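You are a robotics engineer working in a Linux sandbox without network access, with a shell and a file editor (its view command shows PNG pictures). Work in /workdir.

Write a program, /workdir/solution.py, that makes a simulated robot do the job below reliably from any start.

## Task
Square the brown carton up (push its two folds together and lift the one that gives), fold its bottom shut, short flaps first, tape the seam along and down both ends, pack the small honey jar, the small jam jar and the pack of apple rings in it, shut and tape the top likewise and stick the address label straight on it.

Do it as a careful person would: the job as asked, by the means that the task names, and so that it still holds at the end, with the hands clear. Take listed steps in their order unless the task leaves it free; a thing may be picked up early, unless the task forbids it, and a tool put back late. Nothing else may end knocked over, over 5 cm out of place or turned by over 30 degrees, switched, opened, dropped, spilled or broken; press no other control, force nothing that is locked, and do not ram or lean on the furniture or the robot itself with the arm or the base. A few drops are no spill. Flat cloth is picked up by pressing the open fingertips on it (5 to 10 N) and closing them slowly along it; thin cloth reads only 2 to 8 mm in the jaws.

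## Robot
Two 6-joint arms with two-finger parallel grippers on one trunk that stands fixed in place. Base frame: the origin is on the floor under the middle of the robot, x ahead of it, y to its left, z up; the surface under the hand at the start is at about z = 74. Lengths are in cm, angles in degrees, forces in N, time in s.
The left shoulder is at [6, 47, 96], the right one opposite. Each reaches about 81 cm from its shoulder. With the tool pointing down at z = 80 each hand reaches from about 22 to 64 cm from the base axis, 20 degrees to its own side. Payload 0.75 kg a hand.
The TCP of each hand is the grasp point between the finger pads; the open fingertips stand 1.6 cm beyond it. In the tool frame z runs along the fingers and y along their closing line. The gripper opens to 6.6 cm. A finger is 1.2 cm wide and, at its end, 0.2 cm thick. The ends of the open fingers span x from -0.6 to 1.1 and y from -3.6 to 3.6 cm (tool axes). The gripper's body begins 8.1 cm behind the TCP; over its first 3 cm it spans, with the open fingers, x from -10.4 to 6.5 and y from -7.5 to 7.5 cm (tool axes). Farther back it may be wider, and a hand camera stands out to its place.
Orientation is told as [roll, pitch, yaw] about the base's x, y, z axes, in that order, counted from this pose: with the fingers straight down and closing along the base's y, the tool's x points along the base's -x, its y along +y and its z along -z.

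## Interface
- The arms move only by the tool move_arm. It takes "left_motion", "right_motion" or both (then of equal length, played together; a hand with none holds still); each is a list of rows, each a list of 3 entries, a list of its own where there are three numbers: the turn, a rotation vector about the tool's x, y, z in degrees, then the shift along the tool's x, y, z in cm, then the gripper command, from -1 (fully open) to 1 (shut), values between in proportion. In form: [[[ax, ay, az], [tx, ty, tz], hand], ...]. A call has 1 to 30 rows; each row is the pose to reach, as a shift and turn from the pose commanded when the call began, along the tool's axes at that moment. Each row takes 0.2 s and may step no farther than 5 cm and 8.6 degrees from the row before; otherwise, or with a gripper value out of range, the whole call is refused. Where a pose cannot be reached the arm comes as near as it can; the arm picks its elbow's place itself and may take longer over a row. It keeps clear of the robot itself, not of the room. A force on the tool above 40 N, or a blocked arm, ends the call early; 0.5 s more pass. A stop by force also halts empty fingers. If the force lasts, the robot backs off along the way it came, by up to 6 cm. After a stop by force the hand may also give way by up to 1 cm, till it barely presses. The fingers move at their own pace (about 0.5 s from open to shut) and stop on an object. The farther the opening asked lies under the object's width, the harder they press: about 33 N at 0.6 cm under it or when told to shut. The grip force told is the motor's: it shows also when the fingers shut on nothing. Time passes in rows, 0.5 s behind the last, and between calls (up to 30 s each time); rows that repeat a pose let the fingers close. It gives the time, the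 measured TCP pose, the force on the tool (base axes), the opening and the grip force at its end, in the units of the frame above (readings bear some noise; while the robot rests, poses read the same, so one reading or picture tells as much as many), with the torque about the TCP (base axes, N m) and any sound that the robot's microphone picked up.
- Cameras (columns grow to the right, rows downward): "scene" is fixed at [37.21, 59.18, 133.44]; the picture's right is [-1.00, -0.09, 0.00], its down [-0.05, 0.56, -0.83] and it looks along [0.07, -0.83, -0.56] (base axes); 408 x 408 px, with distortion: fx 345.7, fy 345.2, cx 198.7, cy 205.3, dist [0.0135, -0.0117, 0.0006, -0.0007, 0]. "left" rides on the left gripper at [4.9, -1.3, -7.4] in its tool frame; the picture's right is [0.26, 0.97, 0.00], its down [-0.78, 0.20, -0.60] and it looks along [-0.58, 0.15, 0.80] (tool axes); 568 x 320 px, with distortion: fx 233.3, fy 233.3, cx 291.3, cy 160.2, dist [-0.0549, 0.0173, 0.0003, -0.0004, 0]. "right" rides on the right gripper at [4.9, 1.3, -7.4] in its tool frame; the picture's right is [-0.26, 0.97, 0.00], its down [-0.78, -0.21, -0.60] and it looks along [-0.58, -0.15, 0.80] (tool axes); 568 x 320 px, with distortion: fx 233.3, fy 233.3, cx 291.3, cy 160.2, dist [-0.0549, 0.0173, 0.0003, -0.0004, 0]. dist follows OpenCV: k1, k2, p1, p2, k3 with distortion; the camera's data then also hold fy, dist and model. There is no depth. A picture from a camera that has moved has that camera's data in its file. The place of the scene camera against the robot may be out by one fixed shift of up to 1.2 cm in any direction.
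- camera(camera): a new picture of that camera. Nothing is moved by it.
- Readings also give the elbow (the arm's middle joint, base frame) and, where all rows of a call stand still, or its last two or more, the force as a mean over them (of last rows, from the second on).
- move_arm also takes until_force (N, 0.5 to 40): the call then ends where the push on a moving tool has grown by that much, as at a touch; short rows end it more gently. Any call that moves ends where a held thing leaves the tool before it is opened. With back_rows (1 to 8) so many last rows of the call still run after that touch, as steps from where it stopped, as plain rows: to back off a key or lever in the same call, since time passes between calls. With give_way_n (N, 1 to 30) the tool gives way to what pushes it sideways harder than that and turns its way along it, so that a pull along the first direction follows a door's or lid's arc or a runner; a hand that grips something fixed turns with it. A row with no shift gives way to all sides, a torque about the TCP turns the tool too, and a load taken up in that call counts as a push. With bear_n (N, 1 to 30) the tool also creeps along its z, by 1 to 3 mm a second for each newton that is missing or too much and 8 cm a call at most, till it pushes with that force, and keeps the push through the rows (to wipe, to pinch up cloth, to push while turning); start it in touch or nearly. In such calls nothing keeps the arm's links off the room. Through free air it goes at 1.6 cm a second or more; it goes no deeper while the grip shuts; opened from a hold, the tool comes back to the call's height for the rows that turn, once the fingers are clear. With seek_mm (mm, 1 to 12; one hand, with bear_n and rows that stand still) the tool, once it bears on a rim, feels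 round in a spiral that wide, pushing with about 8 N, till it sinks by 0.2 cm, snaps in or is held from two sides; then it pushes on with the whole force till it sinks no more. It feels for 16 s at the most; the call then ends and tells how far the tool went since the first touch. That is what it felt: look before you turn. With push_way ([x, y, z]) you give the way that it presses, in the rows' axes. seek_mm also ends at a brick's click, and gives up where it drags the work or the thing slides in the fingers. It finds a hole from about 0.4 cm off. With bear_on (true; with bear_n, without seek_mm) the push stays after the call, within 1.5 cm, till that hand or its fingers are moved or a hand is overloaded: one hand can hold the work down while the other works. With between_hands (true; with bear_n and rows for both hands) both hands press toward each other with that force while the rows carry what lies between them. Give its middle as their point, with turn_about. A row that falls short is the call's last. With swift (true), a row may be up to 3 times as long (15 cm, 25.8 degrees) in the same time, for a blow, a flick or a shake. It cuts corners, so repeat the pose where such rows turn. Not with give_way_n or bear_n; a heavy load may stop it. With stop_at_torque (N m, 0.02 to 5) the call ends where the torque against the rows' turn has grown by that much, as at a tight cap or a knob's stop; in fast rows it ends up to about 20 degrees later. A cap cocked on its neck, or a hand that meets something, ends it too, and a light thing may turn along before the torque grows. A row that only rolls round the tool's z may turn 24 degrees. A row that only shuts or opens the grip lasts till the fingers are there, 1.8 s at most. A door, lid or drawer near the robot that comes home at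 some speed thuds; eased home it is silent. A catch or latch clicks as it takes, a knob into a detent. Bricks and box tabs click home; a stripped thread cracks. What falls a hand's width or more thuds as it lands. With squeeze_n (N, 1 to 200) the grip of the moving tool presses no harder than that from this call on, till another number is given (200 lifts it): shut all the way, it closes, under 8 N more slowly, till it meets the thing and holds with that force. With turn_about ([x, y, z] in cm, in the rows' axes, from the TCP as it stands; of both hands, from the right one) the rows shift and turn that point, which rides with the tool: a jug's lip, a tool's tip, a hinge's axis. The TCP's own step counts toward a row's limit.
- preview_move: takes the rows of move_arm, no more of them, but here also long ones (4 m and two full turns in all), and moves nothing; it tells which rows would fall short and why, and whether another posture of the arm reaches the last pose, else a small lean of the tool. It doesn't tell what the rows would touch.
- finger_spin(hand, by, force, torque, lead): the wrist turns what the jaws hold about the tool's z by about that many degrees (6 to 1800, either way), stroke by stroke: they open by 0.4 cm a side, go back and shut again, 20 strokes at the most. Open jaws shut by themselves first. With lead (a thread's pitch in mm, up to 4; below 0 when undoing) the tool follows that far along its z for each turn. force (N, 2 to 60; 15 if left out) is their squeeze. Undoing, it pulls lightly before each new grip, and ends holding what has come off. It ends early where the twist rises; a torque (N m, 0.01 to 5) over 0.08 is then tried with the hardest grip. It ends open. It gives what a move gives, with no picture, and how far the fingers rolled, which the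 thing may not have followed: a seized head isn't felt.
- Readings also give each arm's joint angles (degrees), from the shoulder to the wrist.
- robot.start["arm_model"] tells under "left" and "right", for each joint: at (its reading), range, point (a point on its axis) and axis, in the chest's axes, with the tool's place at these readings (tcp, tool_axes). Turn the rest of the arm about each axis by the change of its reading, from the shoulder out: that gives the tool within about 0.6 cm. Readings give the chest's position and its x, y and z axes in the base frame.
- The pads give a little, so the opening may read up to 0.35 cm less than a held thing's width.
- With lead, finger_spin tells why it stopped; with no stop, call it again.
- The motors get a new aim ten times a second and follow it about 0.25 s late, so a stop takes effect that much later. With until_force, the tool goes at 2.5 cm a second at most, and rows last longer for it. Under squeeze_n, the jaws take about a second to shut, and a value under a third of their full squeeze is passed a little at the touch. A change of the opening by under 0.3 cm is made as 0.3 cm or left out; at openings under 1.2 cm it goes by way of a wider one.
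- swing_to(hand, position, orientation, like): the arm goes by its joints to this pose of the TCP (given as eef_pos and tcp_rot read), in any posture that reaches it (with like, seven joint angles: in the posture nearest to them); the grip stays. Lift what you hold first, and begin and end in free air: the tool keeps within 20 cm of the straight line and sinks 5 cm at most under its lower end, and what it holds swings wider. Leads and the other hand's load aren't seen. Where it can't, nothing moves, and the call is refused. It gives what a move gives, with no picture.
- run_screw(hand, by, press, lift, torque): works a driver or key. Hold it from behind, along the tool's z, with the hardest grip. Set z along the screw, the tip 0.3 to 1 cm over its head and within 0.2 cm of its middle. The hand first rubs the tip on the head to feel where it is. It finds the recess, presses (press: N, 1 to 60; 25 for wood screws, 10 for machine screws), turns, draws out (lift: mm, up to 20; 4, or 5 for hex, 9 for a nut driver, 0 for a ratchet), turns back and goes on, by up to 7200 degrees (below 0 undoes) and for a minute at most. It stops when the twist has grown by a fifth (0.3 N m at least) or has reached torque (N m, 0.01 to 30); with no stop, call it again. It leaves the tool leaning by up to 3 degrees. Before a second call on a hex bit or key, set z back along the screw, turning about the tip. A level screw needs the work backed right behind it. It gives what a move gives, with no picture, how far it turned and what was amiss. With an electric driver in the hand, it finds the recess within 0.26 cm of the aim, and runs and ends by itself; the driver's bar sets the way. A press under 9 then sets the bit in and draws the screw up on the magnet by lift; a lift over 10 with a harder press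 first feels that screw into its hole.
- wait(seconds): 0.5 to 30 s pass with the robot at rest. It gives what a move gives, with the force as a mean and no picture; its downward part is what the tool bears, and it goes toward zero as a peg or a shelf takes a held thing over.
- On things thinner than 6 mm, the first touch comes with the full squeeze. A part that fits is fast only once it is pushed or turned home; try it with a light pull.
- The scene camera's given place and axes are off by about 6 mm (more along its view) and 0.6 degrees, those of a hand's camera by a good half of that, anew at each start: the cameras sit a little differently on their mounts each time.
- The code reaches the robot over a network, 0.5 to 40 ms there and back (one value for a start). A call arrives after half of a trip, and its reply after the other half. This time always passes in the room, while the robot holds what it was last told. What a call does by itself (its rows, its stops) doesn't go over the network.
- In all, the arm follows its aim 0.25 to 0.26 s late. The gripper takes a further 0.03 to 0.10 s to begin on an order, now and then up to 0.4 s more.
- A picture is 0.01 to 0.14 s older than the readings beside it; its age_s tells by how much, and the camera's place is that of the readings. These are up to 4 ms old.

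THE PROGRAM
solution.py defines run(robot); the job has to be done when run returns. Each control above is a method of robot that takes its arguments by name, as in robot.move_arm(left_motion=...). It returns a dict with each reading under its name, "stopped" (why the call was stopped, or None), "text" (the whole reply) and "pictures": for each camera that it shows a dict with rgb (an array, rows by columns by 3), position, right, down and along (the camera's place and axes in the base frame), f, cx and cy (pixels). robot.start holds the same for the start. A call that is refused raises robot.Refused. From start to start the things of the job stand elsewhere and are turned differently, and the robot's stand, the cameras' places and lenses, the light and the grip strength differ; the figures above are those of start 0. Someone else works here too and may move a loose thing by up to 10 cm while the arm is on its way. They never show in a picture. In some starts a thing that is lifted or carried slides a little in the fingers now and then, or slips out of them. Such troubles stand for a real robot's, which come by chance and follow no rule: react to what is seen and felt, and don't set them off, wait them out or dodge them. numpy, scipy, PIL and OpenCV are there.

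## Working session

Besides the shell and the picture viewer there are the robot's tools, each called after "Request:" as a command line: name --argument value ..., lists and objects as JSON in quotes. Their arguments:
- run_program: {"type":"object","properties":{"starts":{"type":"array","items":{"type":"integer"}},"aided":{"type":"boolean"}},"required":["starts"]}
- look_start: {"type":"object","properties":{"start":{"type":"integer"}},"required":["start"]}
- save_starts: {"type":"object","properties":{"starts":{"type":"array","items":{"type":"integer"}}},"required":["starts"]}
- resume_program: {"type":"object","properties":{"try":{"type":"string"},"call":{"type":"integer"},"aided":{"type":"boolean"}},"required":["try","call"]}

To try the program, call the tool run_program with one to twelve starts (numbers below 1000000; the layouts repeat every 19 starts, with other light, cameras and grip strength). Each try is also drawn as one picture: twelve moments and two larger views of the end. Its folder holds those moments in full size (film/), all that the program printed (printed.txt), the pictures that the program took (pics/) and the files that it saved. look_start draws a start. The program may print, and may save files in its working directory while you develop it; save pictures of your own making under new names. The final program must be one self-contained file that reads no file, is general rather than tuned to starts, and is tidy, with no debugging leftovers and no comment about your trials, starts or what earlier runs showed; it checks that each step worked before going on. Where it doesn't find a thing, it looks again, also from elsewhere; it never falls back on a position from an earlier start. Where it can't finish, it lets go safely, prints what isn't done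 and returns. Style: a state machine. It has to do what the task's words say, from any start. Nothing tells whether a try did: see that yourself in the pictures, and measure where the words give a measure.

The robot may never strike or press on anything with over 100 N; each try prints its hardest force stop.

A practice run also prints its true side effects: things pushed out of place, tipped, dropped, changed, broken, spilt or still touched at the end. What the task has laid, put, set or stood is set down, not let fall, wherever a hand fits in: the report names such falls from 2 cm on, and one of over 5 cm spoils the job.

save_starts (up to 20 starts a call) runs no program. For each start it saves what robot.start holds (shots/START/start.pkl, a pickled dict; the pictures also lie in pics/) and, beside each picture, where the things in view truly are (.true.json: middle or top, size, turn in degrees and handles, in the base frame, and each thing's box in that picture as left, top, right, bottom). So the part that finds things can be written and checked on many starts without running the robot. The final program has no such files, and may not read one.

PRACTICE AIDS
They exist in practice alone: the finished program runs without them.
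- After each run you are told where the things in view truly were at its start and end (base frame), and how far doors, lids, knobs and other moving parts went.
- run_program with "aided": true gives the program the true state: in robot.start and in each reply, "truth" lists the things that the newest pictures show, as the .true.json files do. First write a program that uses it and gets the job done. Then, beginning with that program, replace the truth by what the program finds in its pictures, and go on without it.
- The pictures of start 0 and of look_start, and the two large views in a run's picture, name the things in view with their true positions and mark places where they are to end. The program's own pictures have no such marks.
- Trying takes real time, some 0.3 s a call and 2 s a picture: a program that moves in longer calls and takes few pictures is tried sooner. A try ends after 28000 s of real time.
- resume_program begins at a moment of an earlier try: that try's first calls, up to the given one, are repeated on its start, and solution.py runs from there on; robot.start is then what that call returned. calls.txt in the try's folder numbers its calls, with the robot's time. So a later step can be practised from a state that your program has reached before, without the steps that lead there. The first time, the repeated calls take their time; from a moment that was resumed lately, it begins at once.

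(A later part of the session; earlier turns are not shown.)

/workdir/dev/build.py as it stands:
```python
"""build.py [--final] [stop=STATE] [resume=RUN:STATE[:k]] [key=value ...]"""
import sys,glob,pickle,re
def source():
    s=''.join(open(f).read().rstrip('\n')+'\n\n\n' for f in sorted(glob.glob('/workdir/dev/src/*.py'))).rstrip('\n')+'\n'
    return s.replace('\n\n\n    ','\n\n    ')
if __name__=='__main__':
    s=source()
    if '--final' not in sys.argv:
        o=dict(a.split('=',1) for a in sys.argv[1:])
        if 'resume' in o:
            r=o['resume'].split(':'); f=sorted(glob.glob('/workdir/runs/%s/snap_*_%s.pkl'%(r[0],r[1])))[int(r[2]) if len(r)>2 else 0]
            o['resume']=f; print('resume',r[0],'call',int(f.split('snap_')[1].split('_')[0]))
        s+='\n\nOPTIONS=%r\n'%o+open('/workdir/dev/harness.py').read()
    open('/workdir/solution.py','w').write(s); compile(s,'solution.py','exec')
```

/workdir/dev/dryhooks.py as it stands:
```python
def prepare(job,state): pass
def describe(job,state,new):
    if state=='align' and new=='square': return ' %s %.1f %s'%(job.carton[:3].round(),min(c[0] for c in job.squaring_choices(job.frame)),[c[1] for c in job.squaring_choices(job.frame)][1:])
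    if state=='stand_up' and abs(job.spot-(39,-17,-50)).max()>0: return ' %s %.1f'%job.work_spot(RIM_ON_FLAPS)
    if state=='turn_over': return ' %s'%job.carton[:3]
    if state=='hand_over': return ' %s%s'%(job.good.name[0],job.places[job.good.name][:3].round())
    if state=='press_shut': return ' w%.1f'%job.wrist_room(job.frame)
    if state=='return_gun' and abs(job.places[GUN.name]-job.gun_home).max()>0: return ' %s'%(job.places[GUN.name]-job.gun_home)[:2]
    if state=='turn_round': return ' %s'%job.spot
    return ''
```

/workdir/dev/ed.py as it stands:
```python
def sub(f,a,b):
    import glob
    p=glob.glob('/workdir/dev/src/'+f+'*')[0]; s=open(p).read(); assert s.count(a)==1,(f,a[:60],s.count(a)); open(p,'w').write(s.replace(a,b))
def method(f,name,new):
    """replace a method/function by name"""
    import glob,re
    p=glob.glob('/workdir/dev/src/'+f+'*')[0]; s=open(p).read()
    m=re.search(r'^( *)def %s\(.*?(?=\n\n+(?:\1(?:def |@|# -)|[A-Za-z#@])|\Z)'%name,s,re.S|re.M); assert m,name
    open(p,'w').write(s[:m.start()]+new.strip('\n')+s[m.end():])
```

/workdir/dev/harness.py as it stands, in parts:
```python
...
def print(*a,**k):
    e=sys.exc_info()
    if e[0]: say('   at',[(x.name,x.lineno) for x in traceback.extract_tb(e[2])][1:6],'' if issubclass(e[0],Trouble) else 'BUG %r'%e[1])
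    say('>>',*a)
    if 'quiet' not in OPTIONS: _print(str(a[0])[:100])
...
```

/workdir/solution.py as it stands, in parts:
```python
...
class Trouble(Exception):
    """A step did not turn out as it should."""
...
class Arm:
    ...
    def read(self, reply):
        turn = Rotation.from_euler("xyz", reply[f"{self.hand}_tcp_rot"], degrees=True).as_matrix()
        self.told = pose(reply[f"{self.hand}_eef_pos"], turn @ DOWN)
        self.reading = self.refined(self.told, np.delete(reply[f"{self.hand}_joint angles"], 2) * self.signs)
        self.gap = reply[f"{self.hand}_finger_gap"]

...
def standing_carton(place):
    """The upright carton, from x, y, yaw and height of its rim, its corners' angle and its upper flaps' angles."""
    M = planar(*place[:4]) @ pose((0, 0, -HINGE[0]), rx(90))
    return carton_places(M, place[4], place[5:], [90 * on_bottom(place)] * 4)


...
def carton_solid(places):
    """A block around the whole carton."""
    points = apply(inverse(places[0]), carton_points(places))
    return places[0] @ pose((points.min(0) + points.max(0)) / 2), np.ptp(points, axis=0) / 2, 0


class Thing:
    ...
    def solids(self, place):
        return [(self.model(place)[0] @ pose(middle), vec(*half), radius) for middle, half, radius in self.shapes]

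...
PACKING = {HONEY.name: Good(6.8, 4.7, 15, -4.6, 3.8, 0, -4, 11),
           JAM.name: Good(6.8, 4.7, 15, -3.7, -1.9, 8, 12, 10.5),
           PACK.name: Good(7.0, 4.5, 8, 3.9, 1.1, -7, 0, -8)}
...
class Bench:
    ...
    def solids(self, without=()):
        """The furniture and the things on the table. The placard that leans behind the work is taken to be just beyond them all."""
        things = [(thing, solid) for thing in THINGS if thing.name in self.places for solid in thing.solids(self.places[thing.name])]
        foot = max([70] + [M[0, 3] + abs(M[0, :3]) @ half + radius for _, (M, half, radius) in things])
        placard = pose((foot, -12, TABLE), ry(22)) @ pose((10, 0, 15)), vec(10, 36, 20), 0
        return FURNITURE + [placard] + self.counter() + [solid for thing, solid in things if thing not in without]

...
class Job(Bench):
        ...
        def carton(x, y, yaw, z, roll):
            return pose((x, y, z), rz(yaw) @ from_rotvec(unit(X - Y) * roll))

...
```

```bash
cd /workdir; ls -l --time-style=full-iso runs/093_start473 | tail -3; cmp solution.py dev/final_093.py && echo same; grep -n "def stand_jar" -A42 dev/src/g_job.py; grep -n "self.spot\b" dev/src/*.py; grep -n "def standing_carton" -A8 dev/src/*.py; grep -n "def carton_solid\b" -A6 dev/src/*.py; grep -n "def assess" -A50 dev/src/g_job.py
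```

```text
drwxr-xr-x 2 agent agent   20480 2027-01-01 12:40:17.153702921 +0000 pics
-rw-r--r-- 1 agent agent      97 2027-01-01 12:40:17.584262542 +0000 printed.txt
-rw-r--r-- 1 agent agent  131968 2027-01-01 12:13:12.775608346 +0000 solution.py
same
906:    def stand_jar(self):
907-        """Take a jar that lies on its side and stand it where it can be taken again. One that is hemmed in is first laid in the open."""
908-        jar, toppled = self.good, TOPPLED[self.good]
909-        if jar is PACK:
910-            raise Trouble("the pack of apple rings lies on its face, too wide for the jaws")
911-        spots = self.free_spots(jar, np.arange(30, 58, 3), np.arange(-50, 25, 3), [0])
912-        later = self.solids([jar]) + [carton_solid(standing_carton(np.r_[self.spot, self.carton[3:]]))]
913-
914-        def handy(spot):
915-            return any(self.best_grasp(hand, jar, spot, lean, later)[1] > 0.5 for hand, lean in (("right", PACKING[jar.name].lean), ("left", 0), ("left", 24)))
916-
917-        upright = [planar(*spot) @ pose(R=rz(yaw)) for spot, room in spots if room > 1 and handy(spot) for yaw in range(0, 360, 30)]
918-
919-        def standing_up(lying):
920-            return self.jar_move(lying, self.jar_picks(lying, (45, 55, 63)), upright)
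921-
922-        lying = toppled.model(self.places[jar.name])[0]
923-        move = standing_up(lying)
924-        if move is None:
925-            picks, clear = self.jar_picks(lying, range(60, 136, 15)), sorted((-room, *spot) for spot, room in spots if room > 3 and spot[3] == TABLE)
926-            moves = (self.jar_move(lying, picks, toppled.model((x, y, yaw))[:1]) for _, x, y, *_ in clear[:30] for yaw in range(0, 360, 45))
927-            move = next((move for move in moves if move and standing_up(move[1])), None)
928-        if move is None:
929-            return "make_way"
930-        (hand, H, _), end = move
931-        self.carry_over(hand, toppled, lying @ H, end @ H)
932-        self.places[jar.name] = np.r_[end[:2, 3], 0, TABLE]
933-        self.park(hand)
934-        return "find_good"
935-
936-    def make_way(self):
937-        """Give room to a jar that cannot be taken where it lies: pack the other goods first, then slide the carton away from it."""
938-        if set(PACKING) - {*self.packed, *self.astray} and self.visits["make_way"] < 6:
939-            return "choose_good"
940-        outline, solids = carton_points(carton_model(self.carton)), self.solids([self.good])
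941-        jar = TOPPLED[self.good].solids(self.places[self.good.name])
942-
943-        def rooms(shift):
944-            yield self.carton[0] + shift[0] - self.near_edge - 5
945-            yield (clearance(outline + shift, jar) - 3) / 4
946-            yield clearance(outline + shift / 3, jar) - clearance(outline, jar) + 2
947-            yield min(clearance(outline + share * shift, solids) for share in (0.4, 0.7, 1)) + 1
948-            yield self.room("right", [self.flap_grip(self.carton[:3] + shift)], solids)
dev/src/g_job.py:17:        self.spot = None  # where the standing carton is worked on
dev/src/g_job.py:75:        if self.carton[NEAR_LONG] < 25 and np.any(abs(self.carton[:3] - self.spot) > leeway):
dev/src/g_job.py:341:        self.spot, _ = self.work_spot(RIM_ON_FLAPS)
dev/src/g_job.py:344:        down = planar(*self.spot, TABLE + 11.9) @ pose(R=rx(-90)) @ held
dev/src/g_job.py:348:        self.carton = np.r_[self.spot, RIM_ON_FLAPS, 180 - corner, np.zeros(4)]
dev/src/g_job.py:681:        self.spot, _ = self.work_spot(RIM_ON_BOTTOM)
dev/src/g_job.py:693:                             lambda place: 0.03 * np.linalg.norm((place - (*self.spot[:2], -35)) * (1, 1, 0.3)), rooms, 2)
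dev/src/g_job.py:739:        self.slide_carton(self.spot)
dev/src/g_job.py:773:            spot, room_there = self.work_spot(RIM_ON_BOTTOM, self.spot[1] - 3)
dev/src/g_job.py:775:                self.spot = spot
dev/src/g_job.py:912:        later = self.solids([jar]) + [carton_solid(standing_carton(np.r_[self.spot, self.carton[3:]]))]
dev/src/d_things.py:49:def standing_carton(place):
dev/src/d_things.py-50-    """The upright carton, from x, y, yaw and height of its rim, its corners' angle and its upper flaps' angles."""
dev/src/d_things.py-51-    M = planar(*place[:4]) @ pose((0, 0, -HINGE[0]), rx(90))
dev/src/d_things.py-52-    return carton_places(M, place[4], place[5:], [90 * on_bottom(place)] * 4)
dev/src/d_things.py-53-
dev/src/d_things.py-54-
dev/src/d_things.py-55-def carton_model(place):
dev/src/d_things.py-56-    return standing_carton(place) if len(place) > 4 else lying_carton(place)
dev/src/d_things.py-57-
dev/src/d_things.py:68:def carton_solid(places):
dev/src/d_things.py-69-    """A block around the whole carton."""
dev/src/d_things.py-70-    points = apply(inverse(places[0]), carton_points(places))
dev/src/d_things.py-71-    return places[0] @ pose((points.min(0) + points.max(0)) / 2), np.ptp(points, axis=0) / 2, 0
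dev/src/d_things.py-72-
dev/src/d_things.py-73-
dev/src/d_things.py-74-class Thing:
48:    def assess(self):
49-        """Look at the carton and choose the step that it needs next."""
50-        if self.carton is None:
51-            return "survey"
52-        if self.labelled:
53-            return "fetch_gun" if self.gun_fallen else "done"
54-        if self.gun_home is None or self.lost - self.astray:
55-            return "take_stock"
56-        self.find_carton()
57-        if self.astray:
58-            return "find_good"
59-        if self.fresh_tape:
60-            return "check_tape"
61-        if self.gun_fallen and self.taped < 2:
62-            return "fetch_gun"
63-        needed = [FEEDER, *GOODS] + [GUN] * (self.taped < 2)
64-        self.lost = {thing.name for thing in needed if thing.name in self.places and self.doubts[thing.name] < 3 and self.gone(thing)}
65-        if self.lost:
66-            self.doubts.update(self.lost)
67-            return "take_stock"
68-        if self.lying:
69-            return "stand_up" if self.carton[3] > 82 else "align"
70-        upright = on_bottom(self.carton)
71-        if self.taped > upright:
72-            return "take_label" if upright else "turn_over"
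73-        packing = upright and len(self.packed) < len(GOODS)
74-        leeway = vec(1.5, 1.5, 5) * (1 if packing or self.wrist_room(self.frame) < 3 else 1.7)
75-        if self.carton[NEAR_LONG] < 25 and np.any(abs(self.carton[:3] - self.spot) > leeway):
76-            return "turn_round"
77-        if packing:
78-            return "choose_good"
79-        if self.carton[SHORTS].min() < 35:
80-            return "fold_short"
81-        if self.carton[FAR_LONG] < 25:
82-            return "fold_far_long"
83-        return "fold_near_long" if self.carton[NEAR_LONG] < 25 else "press_shut"
84-
85-    def recover(self):
86-        """After a setback: put back what is still held, and draw both hands away."""
87-        for hand, hold in list(self.holds.items()):
88-            if not self.holding(hand):
89-                if hold.what in self.places:
90-                    self.places[hold.what] = np.r_[self.arms[hand].tool[:2, 3], self.places[hold.what][2:]]
91-                self.gun_fallen |= hold.what == GUN.name
92-                self.astray |= {hold.what} & set(PACKING)
93-                self.barred = []
94-                del self.holds[hand]
95-            elif hold.what == GUN.name:
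96-                return "return_gun"
97-            else:
98-                self.put_back(hand)
```

View /workdir/runs/093_start464/film.png

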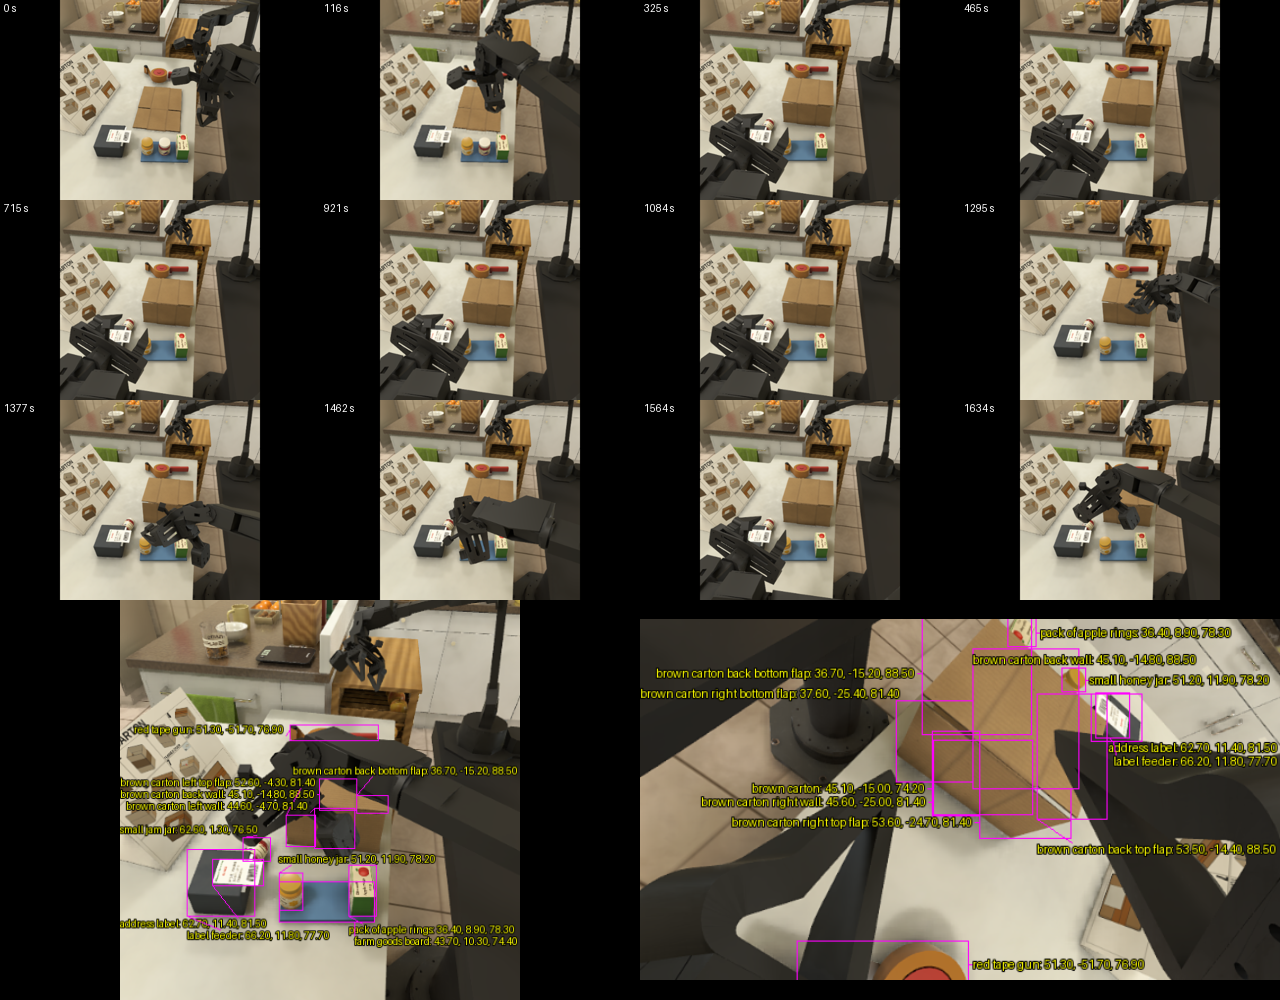

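View /workdir/runs/093_start466/film.png

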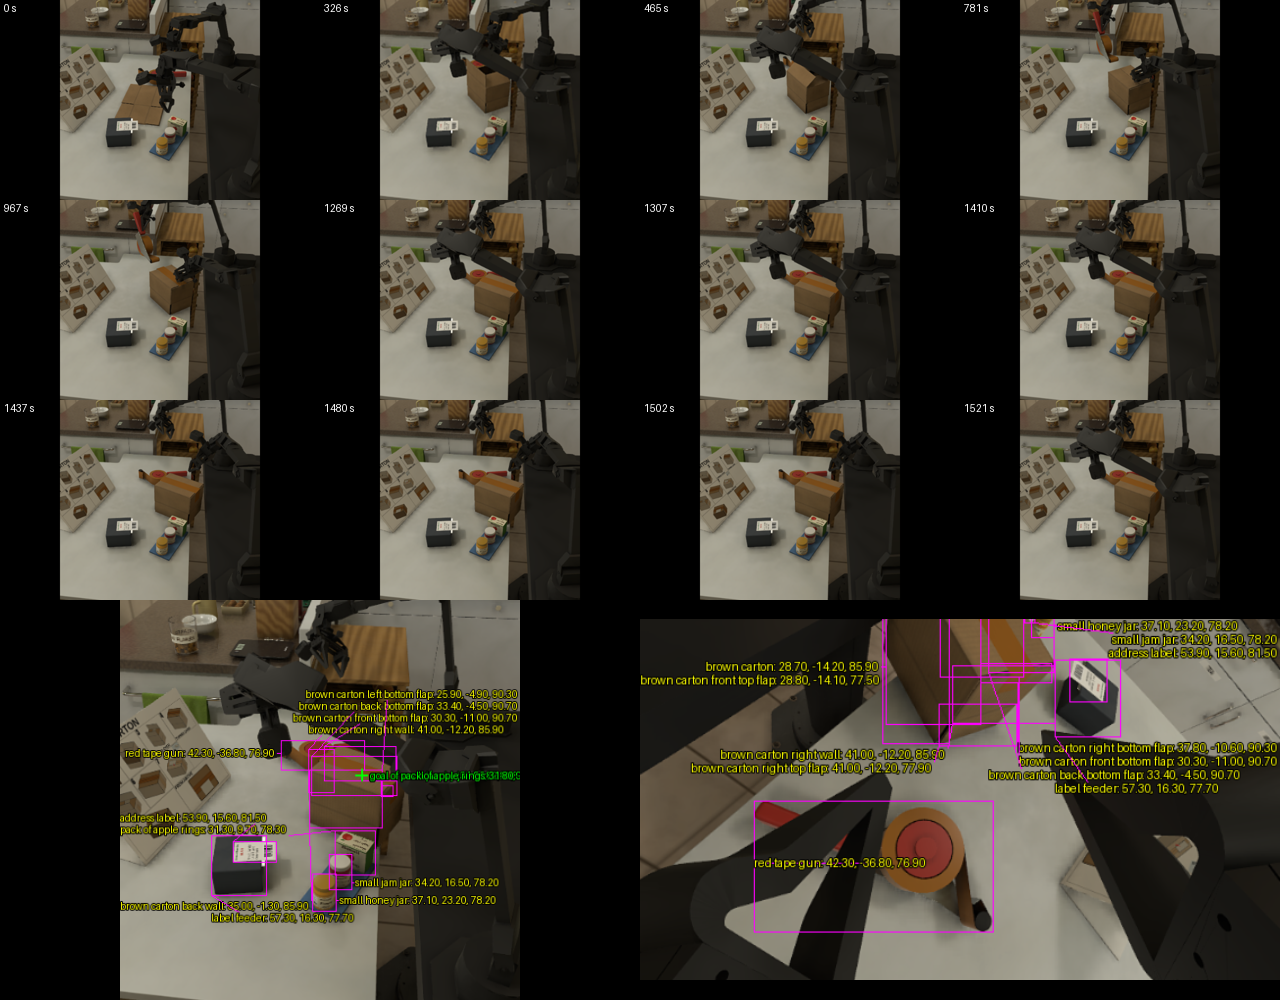

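```bash
cd /workdir; cat > /tmp/e.py <<'E'
exec(open('/workdir/dev/ed.py').read())
sub('g','''        later = self.solids([jar]) + [carton_solid(standing_carton(np.r_[self.spot, self.carton[3:]]))]
''','''        later = self.solids([jar]) + ([] if self.lying else [carton_solid(standing_carton(np.r_[self.spot, self.carton[3:]]))])
''')
sub('g','''        if set(PACKING) - {*self.packed, *self.astray} and self.visits["make_way"] < 6:
''','''        if self.lying:
            raise Trouble(f"the fallen {self.good.name} cannot be taken where it lies")
        if set(PACKING) - {*self.packed, *self.astray} and self.visits["make_way"] < 6:
''')
E
python3 /tmp/e.py; python3 dev/build.py --final; diff dev/final_093.py solution.py; python3 -c "import solution; print('ok')"; grep -n "def lying\b" -B1 -A3 solution.py
for s in 464 465 466 467 469 470 471; do stat -c "$s %y" runs/093_start$s/solution.py runs/093_start$s/printed.txt | cut -c1-24 | tr '\n' ' '; echo; done
S="465 467 468 469 470 471 472 473"
timeout 50 python3 dev/utape.py 093 $S && cp view/a.png view/tape93.png; timeout 50 python3 dev/upack.py 093 $S && cp view/a.png view/pack93.png
```

```text
2369c2369
<         later = self.solids([jar]) + [carton_solid(standing_carton(np.r_[self.spot, self.carton[3:]]))]
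---
>         later = self.solids([jar]) + ([] if self.lying else [carton_solid(standing_carton(np.r_[self.spot, self.carton[3:]]))])
2394a2395,2396
>         if self.lying:
>             raise Trouble(f"the fallen {self.good.name} cannot be taken where it lies")
ok
1156-    @property
1157:    def lying(self):
1158-        return len(self.carton) == 4
1159-
1160-    @property
464 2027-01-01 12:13:31. 464 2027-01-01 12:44:08. 
465 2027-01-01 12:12:55. 465 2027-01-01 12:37:18. 
466 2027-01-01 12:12:55. 466 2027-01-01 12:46:33. 
467 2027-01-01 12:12:54. 467 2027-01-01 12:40:41. 
469 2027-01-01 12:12:56. 469 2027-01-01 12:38:39. 
470 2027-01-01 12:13:14. 470 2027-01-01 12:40:03. 
471 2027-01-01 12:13:13. 471 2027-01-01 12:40:41. 
465 383 [ 40.4 -18.3 -52.1  90.8] [326 371] (67 70 68 65 65 63 63 62 60 58 54 49 27 24)
465 684 [ 39.4 -17.7 -50.   83.7] [318 284] (45 46 66 65 66 63 62 62 62 61 61 61 39 35)
467 410 [ 40.8 -17.6 -49.1  90.8] [154 274] (51 35 60 60 60 58 60 58 57 55 53 48 19 2)
467 747 [ 38.9 -17.9 -45.4  83.8] [222 219] (14 16 62 60 60 61 61 60 58 57 57 52 30 27)
468 470 [ 40.1 -17.6 -49.3  90.7] [339 368] (51 51 63 64 58 62 60 59 55 58 54 55 24 21)
468 806 [ 39.8 -17.7 -48.6  83.7] [322 296] (26 34 64 60 63 58 59 56 60 59 57 60 36 31)
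469 382 [ 39.6 -17.4 -53.9  90.7] [355 353] (61 67 63 59 60 58 59 58 55 54 54 55 39 39)
469 712 [ 39.8 -17.8 -49.8  83.8] [311 298] (22 24 63 62 58 61 61 58 58 58 54 57 34 30)
470 393 [ 40.  -18.2 -52.5  90.6] [344 370] (42 48 61 57 59 57 61 61 55 59 57 60 41 40)
470 730 [ 39.8 -17.6 -49.   83.6] [278 286] (25 30 62 56 56 60 58 59 58 57 56 54 38 34)
471 370 [ 39.4 -17.  -50.   90.7] [274 301] (39 44 64 57 58 61 59 59 57 59 58 55 35 32)
471 744 [ 39.7 -18.  -50.4  83.8] [222 235] (23 27 66 63 61 62 60 57 58 58 57 59 35 30)
472 452 [ 38.1 -19.5 -42.   90.8] [229 370] (43 47 62 59 60 59 59 60 57 58 58 58 34 31)
472 776 [ 36.9 -19.7 -45.   83.8] [314 307] (36 41 63 62 62 60 58 57 53 53 53 56 32 29)
473 419 [ 39.7 -17.  -49.1  90.8] [348 395] (56 54 61 60 56 58 58 58 59 58 58 56 60 61)
473 803 [ 39.5 -17.7 -49.7  83.8] [313 303] (29 31 60 58 58 59 58 57 56 57 56 51 31 29)
```

View /workdir/view/tape93.png

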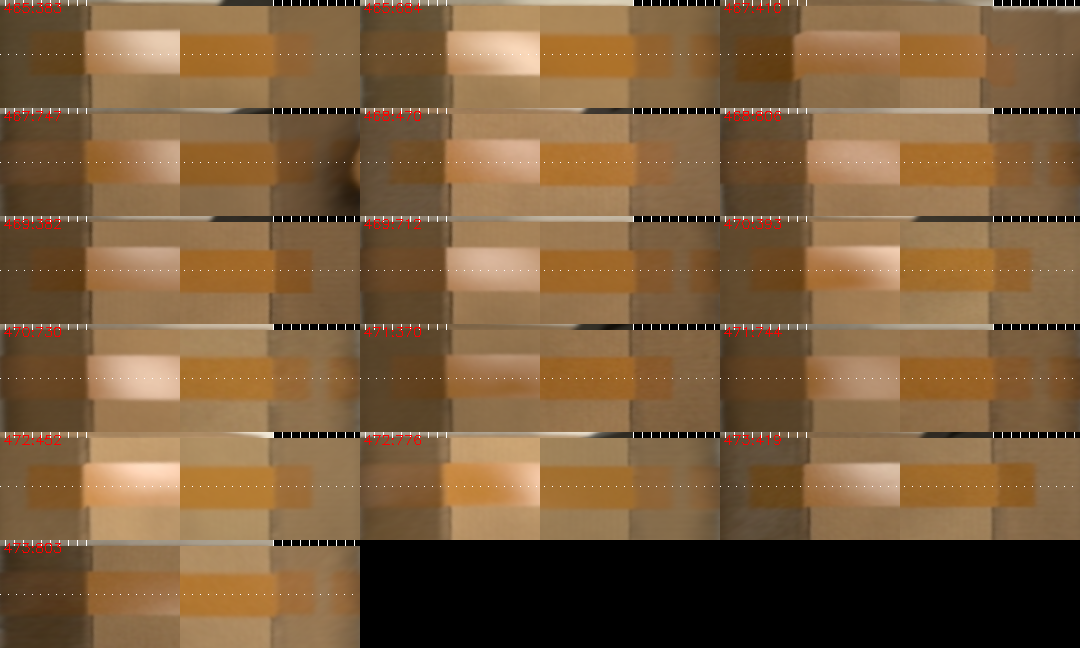

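View /workdir/view/pack93.png

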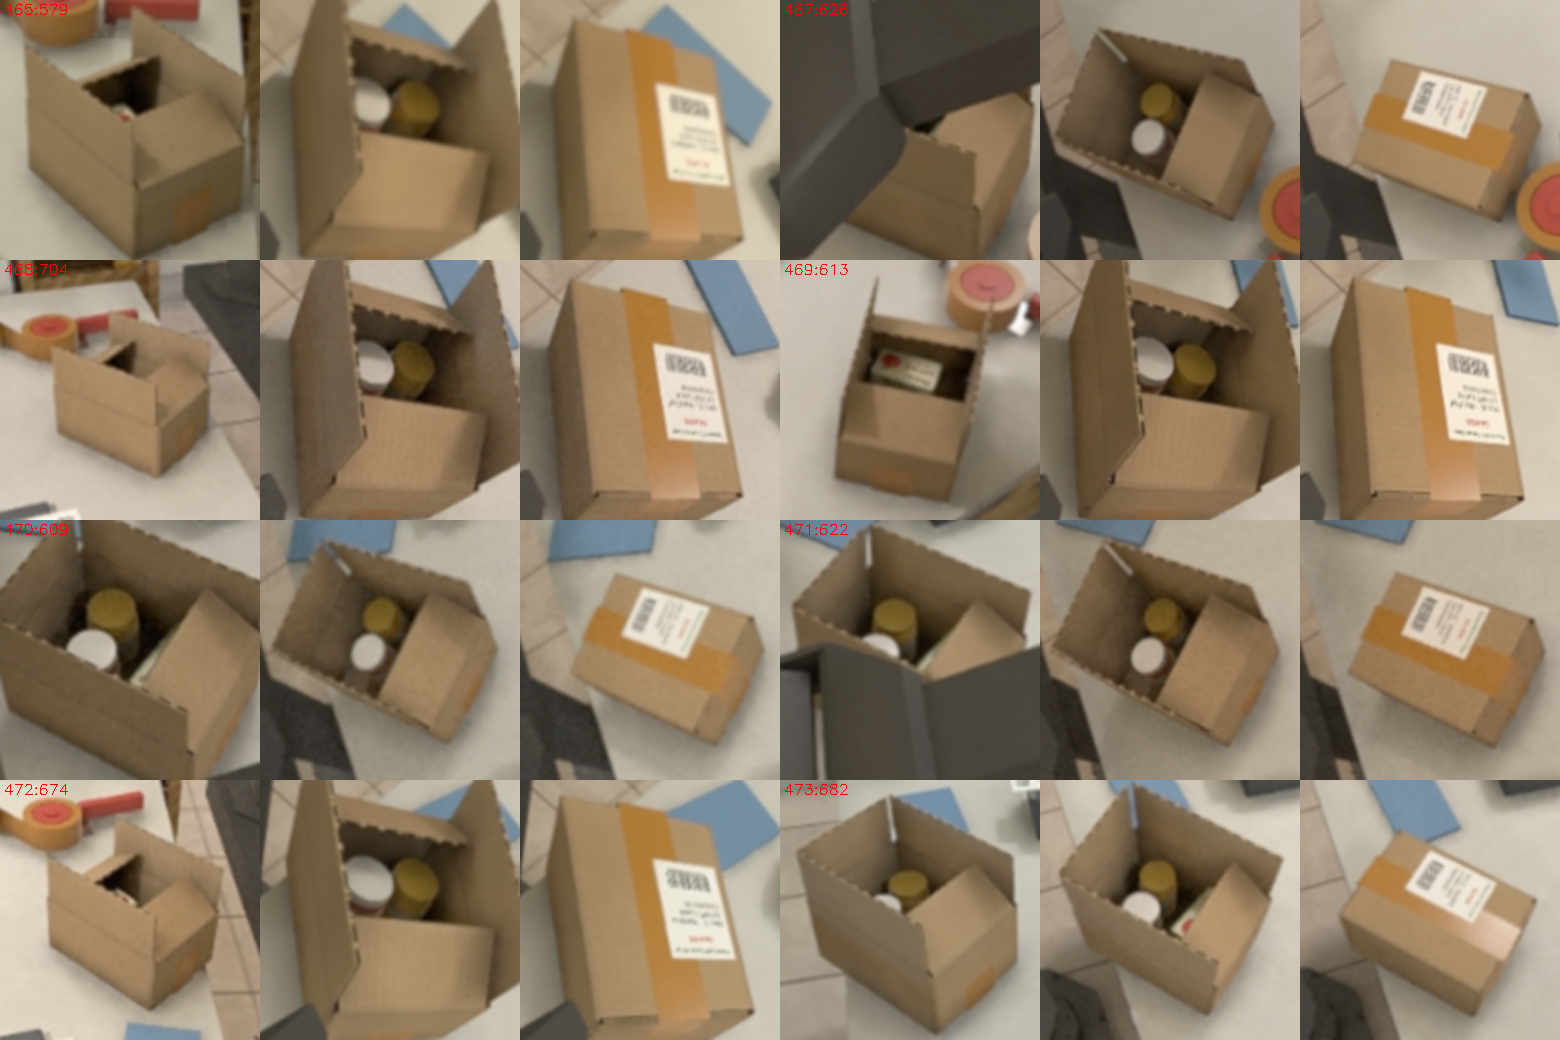

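```bash
cd /workdir; cp solution.py dev/final_094.py; grep -n "open(\|pickle\|truth\|imwrite" solution.py | head; grep -n "#" solution.py | grep -i "start\|trial\|run " | head; (timeout 45 python3 dev/dry2.py 8 2>&1 | tail -3 | cut -c1-300); cmp solution.py dev/final_094.py && echo final-in-place
```

```text
8 clear_gun [roomr -1.1@1701] | align [ 45. -20. -90.] 1.2 [20, 4] | fold_far_long [hands 1.8@1852] | press_shut w13.0 | return_gun [easr -5.5@2028] | turn_over [  39.  -21. -125.] | turn_round [ 39. -17. -50.] | turn_round [ 38. -20. -46.] | hand_over h[  40.   -0. -110.] | hand_over j[  40.   -0. 
final-in-place
```

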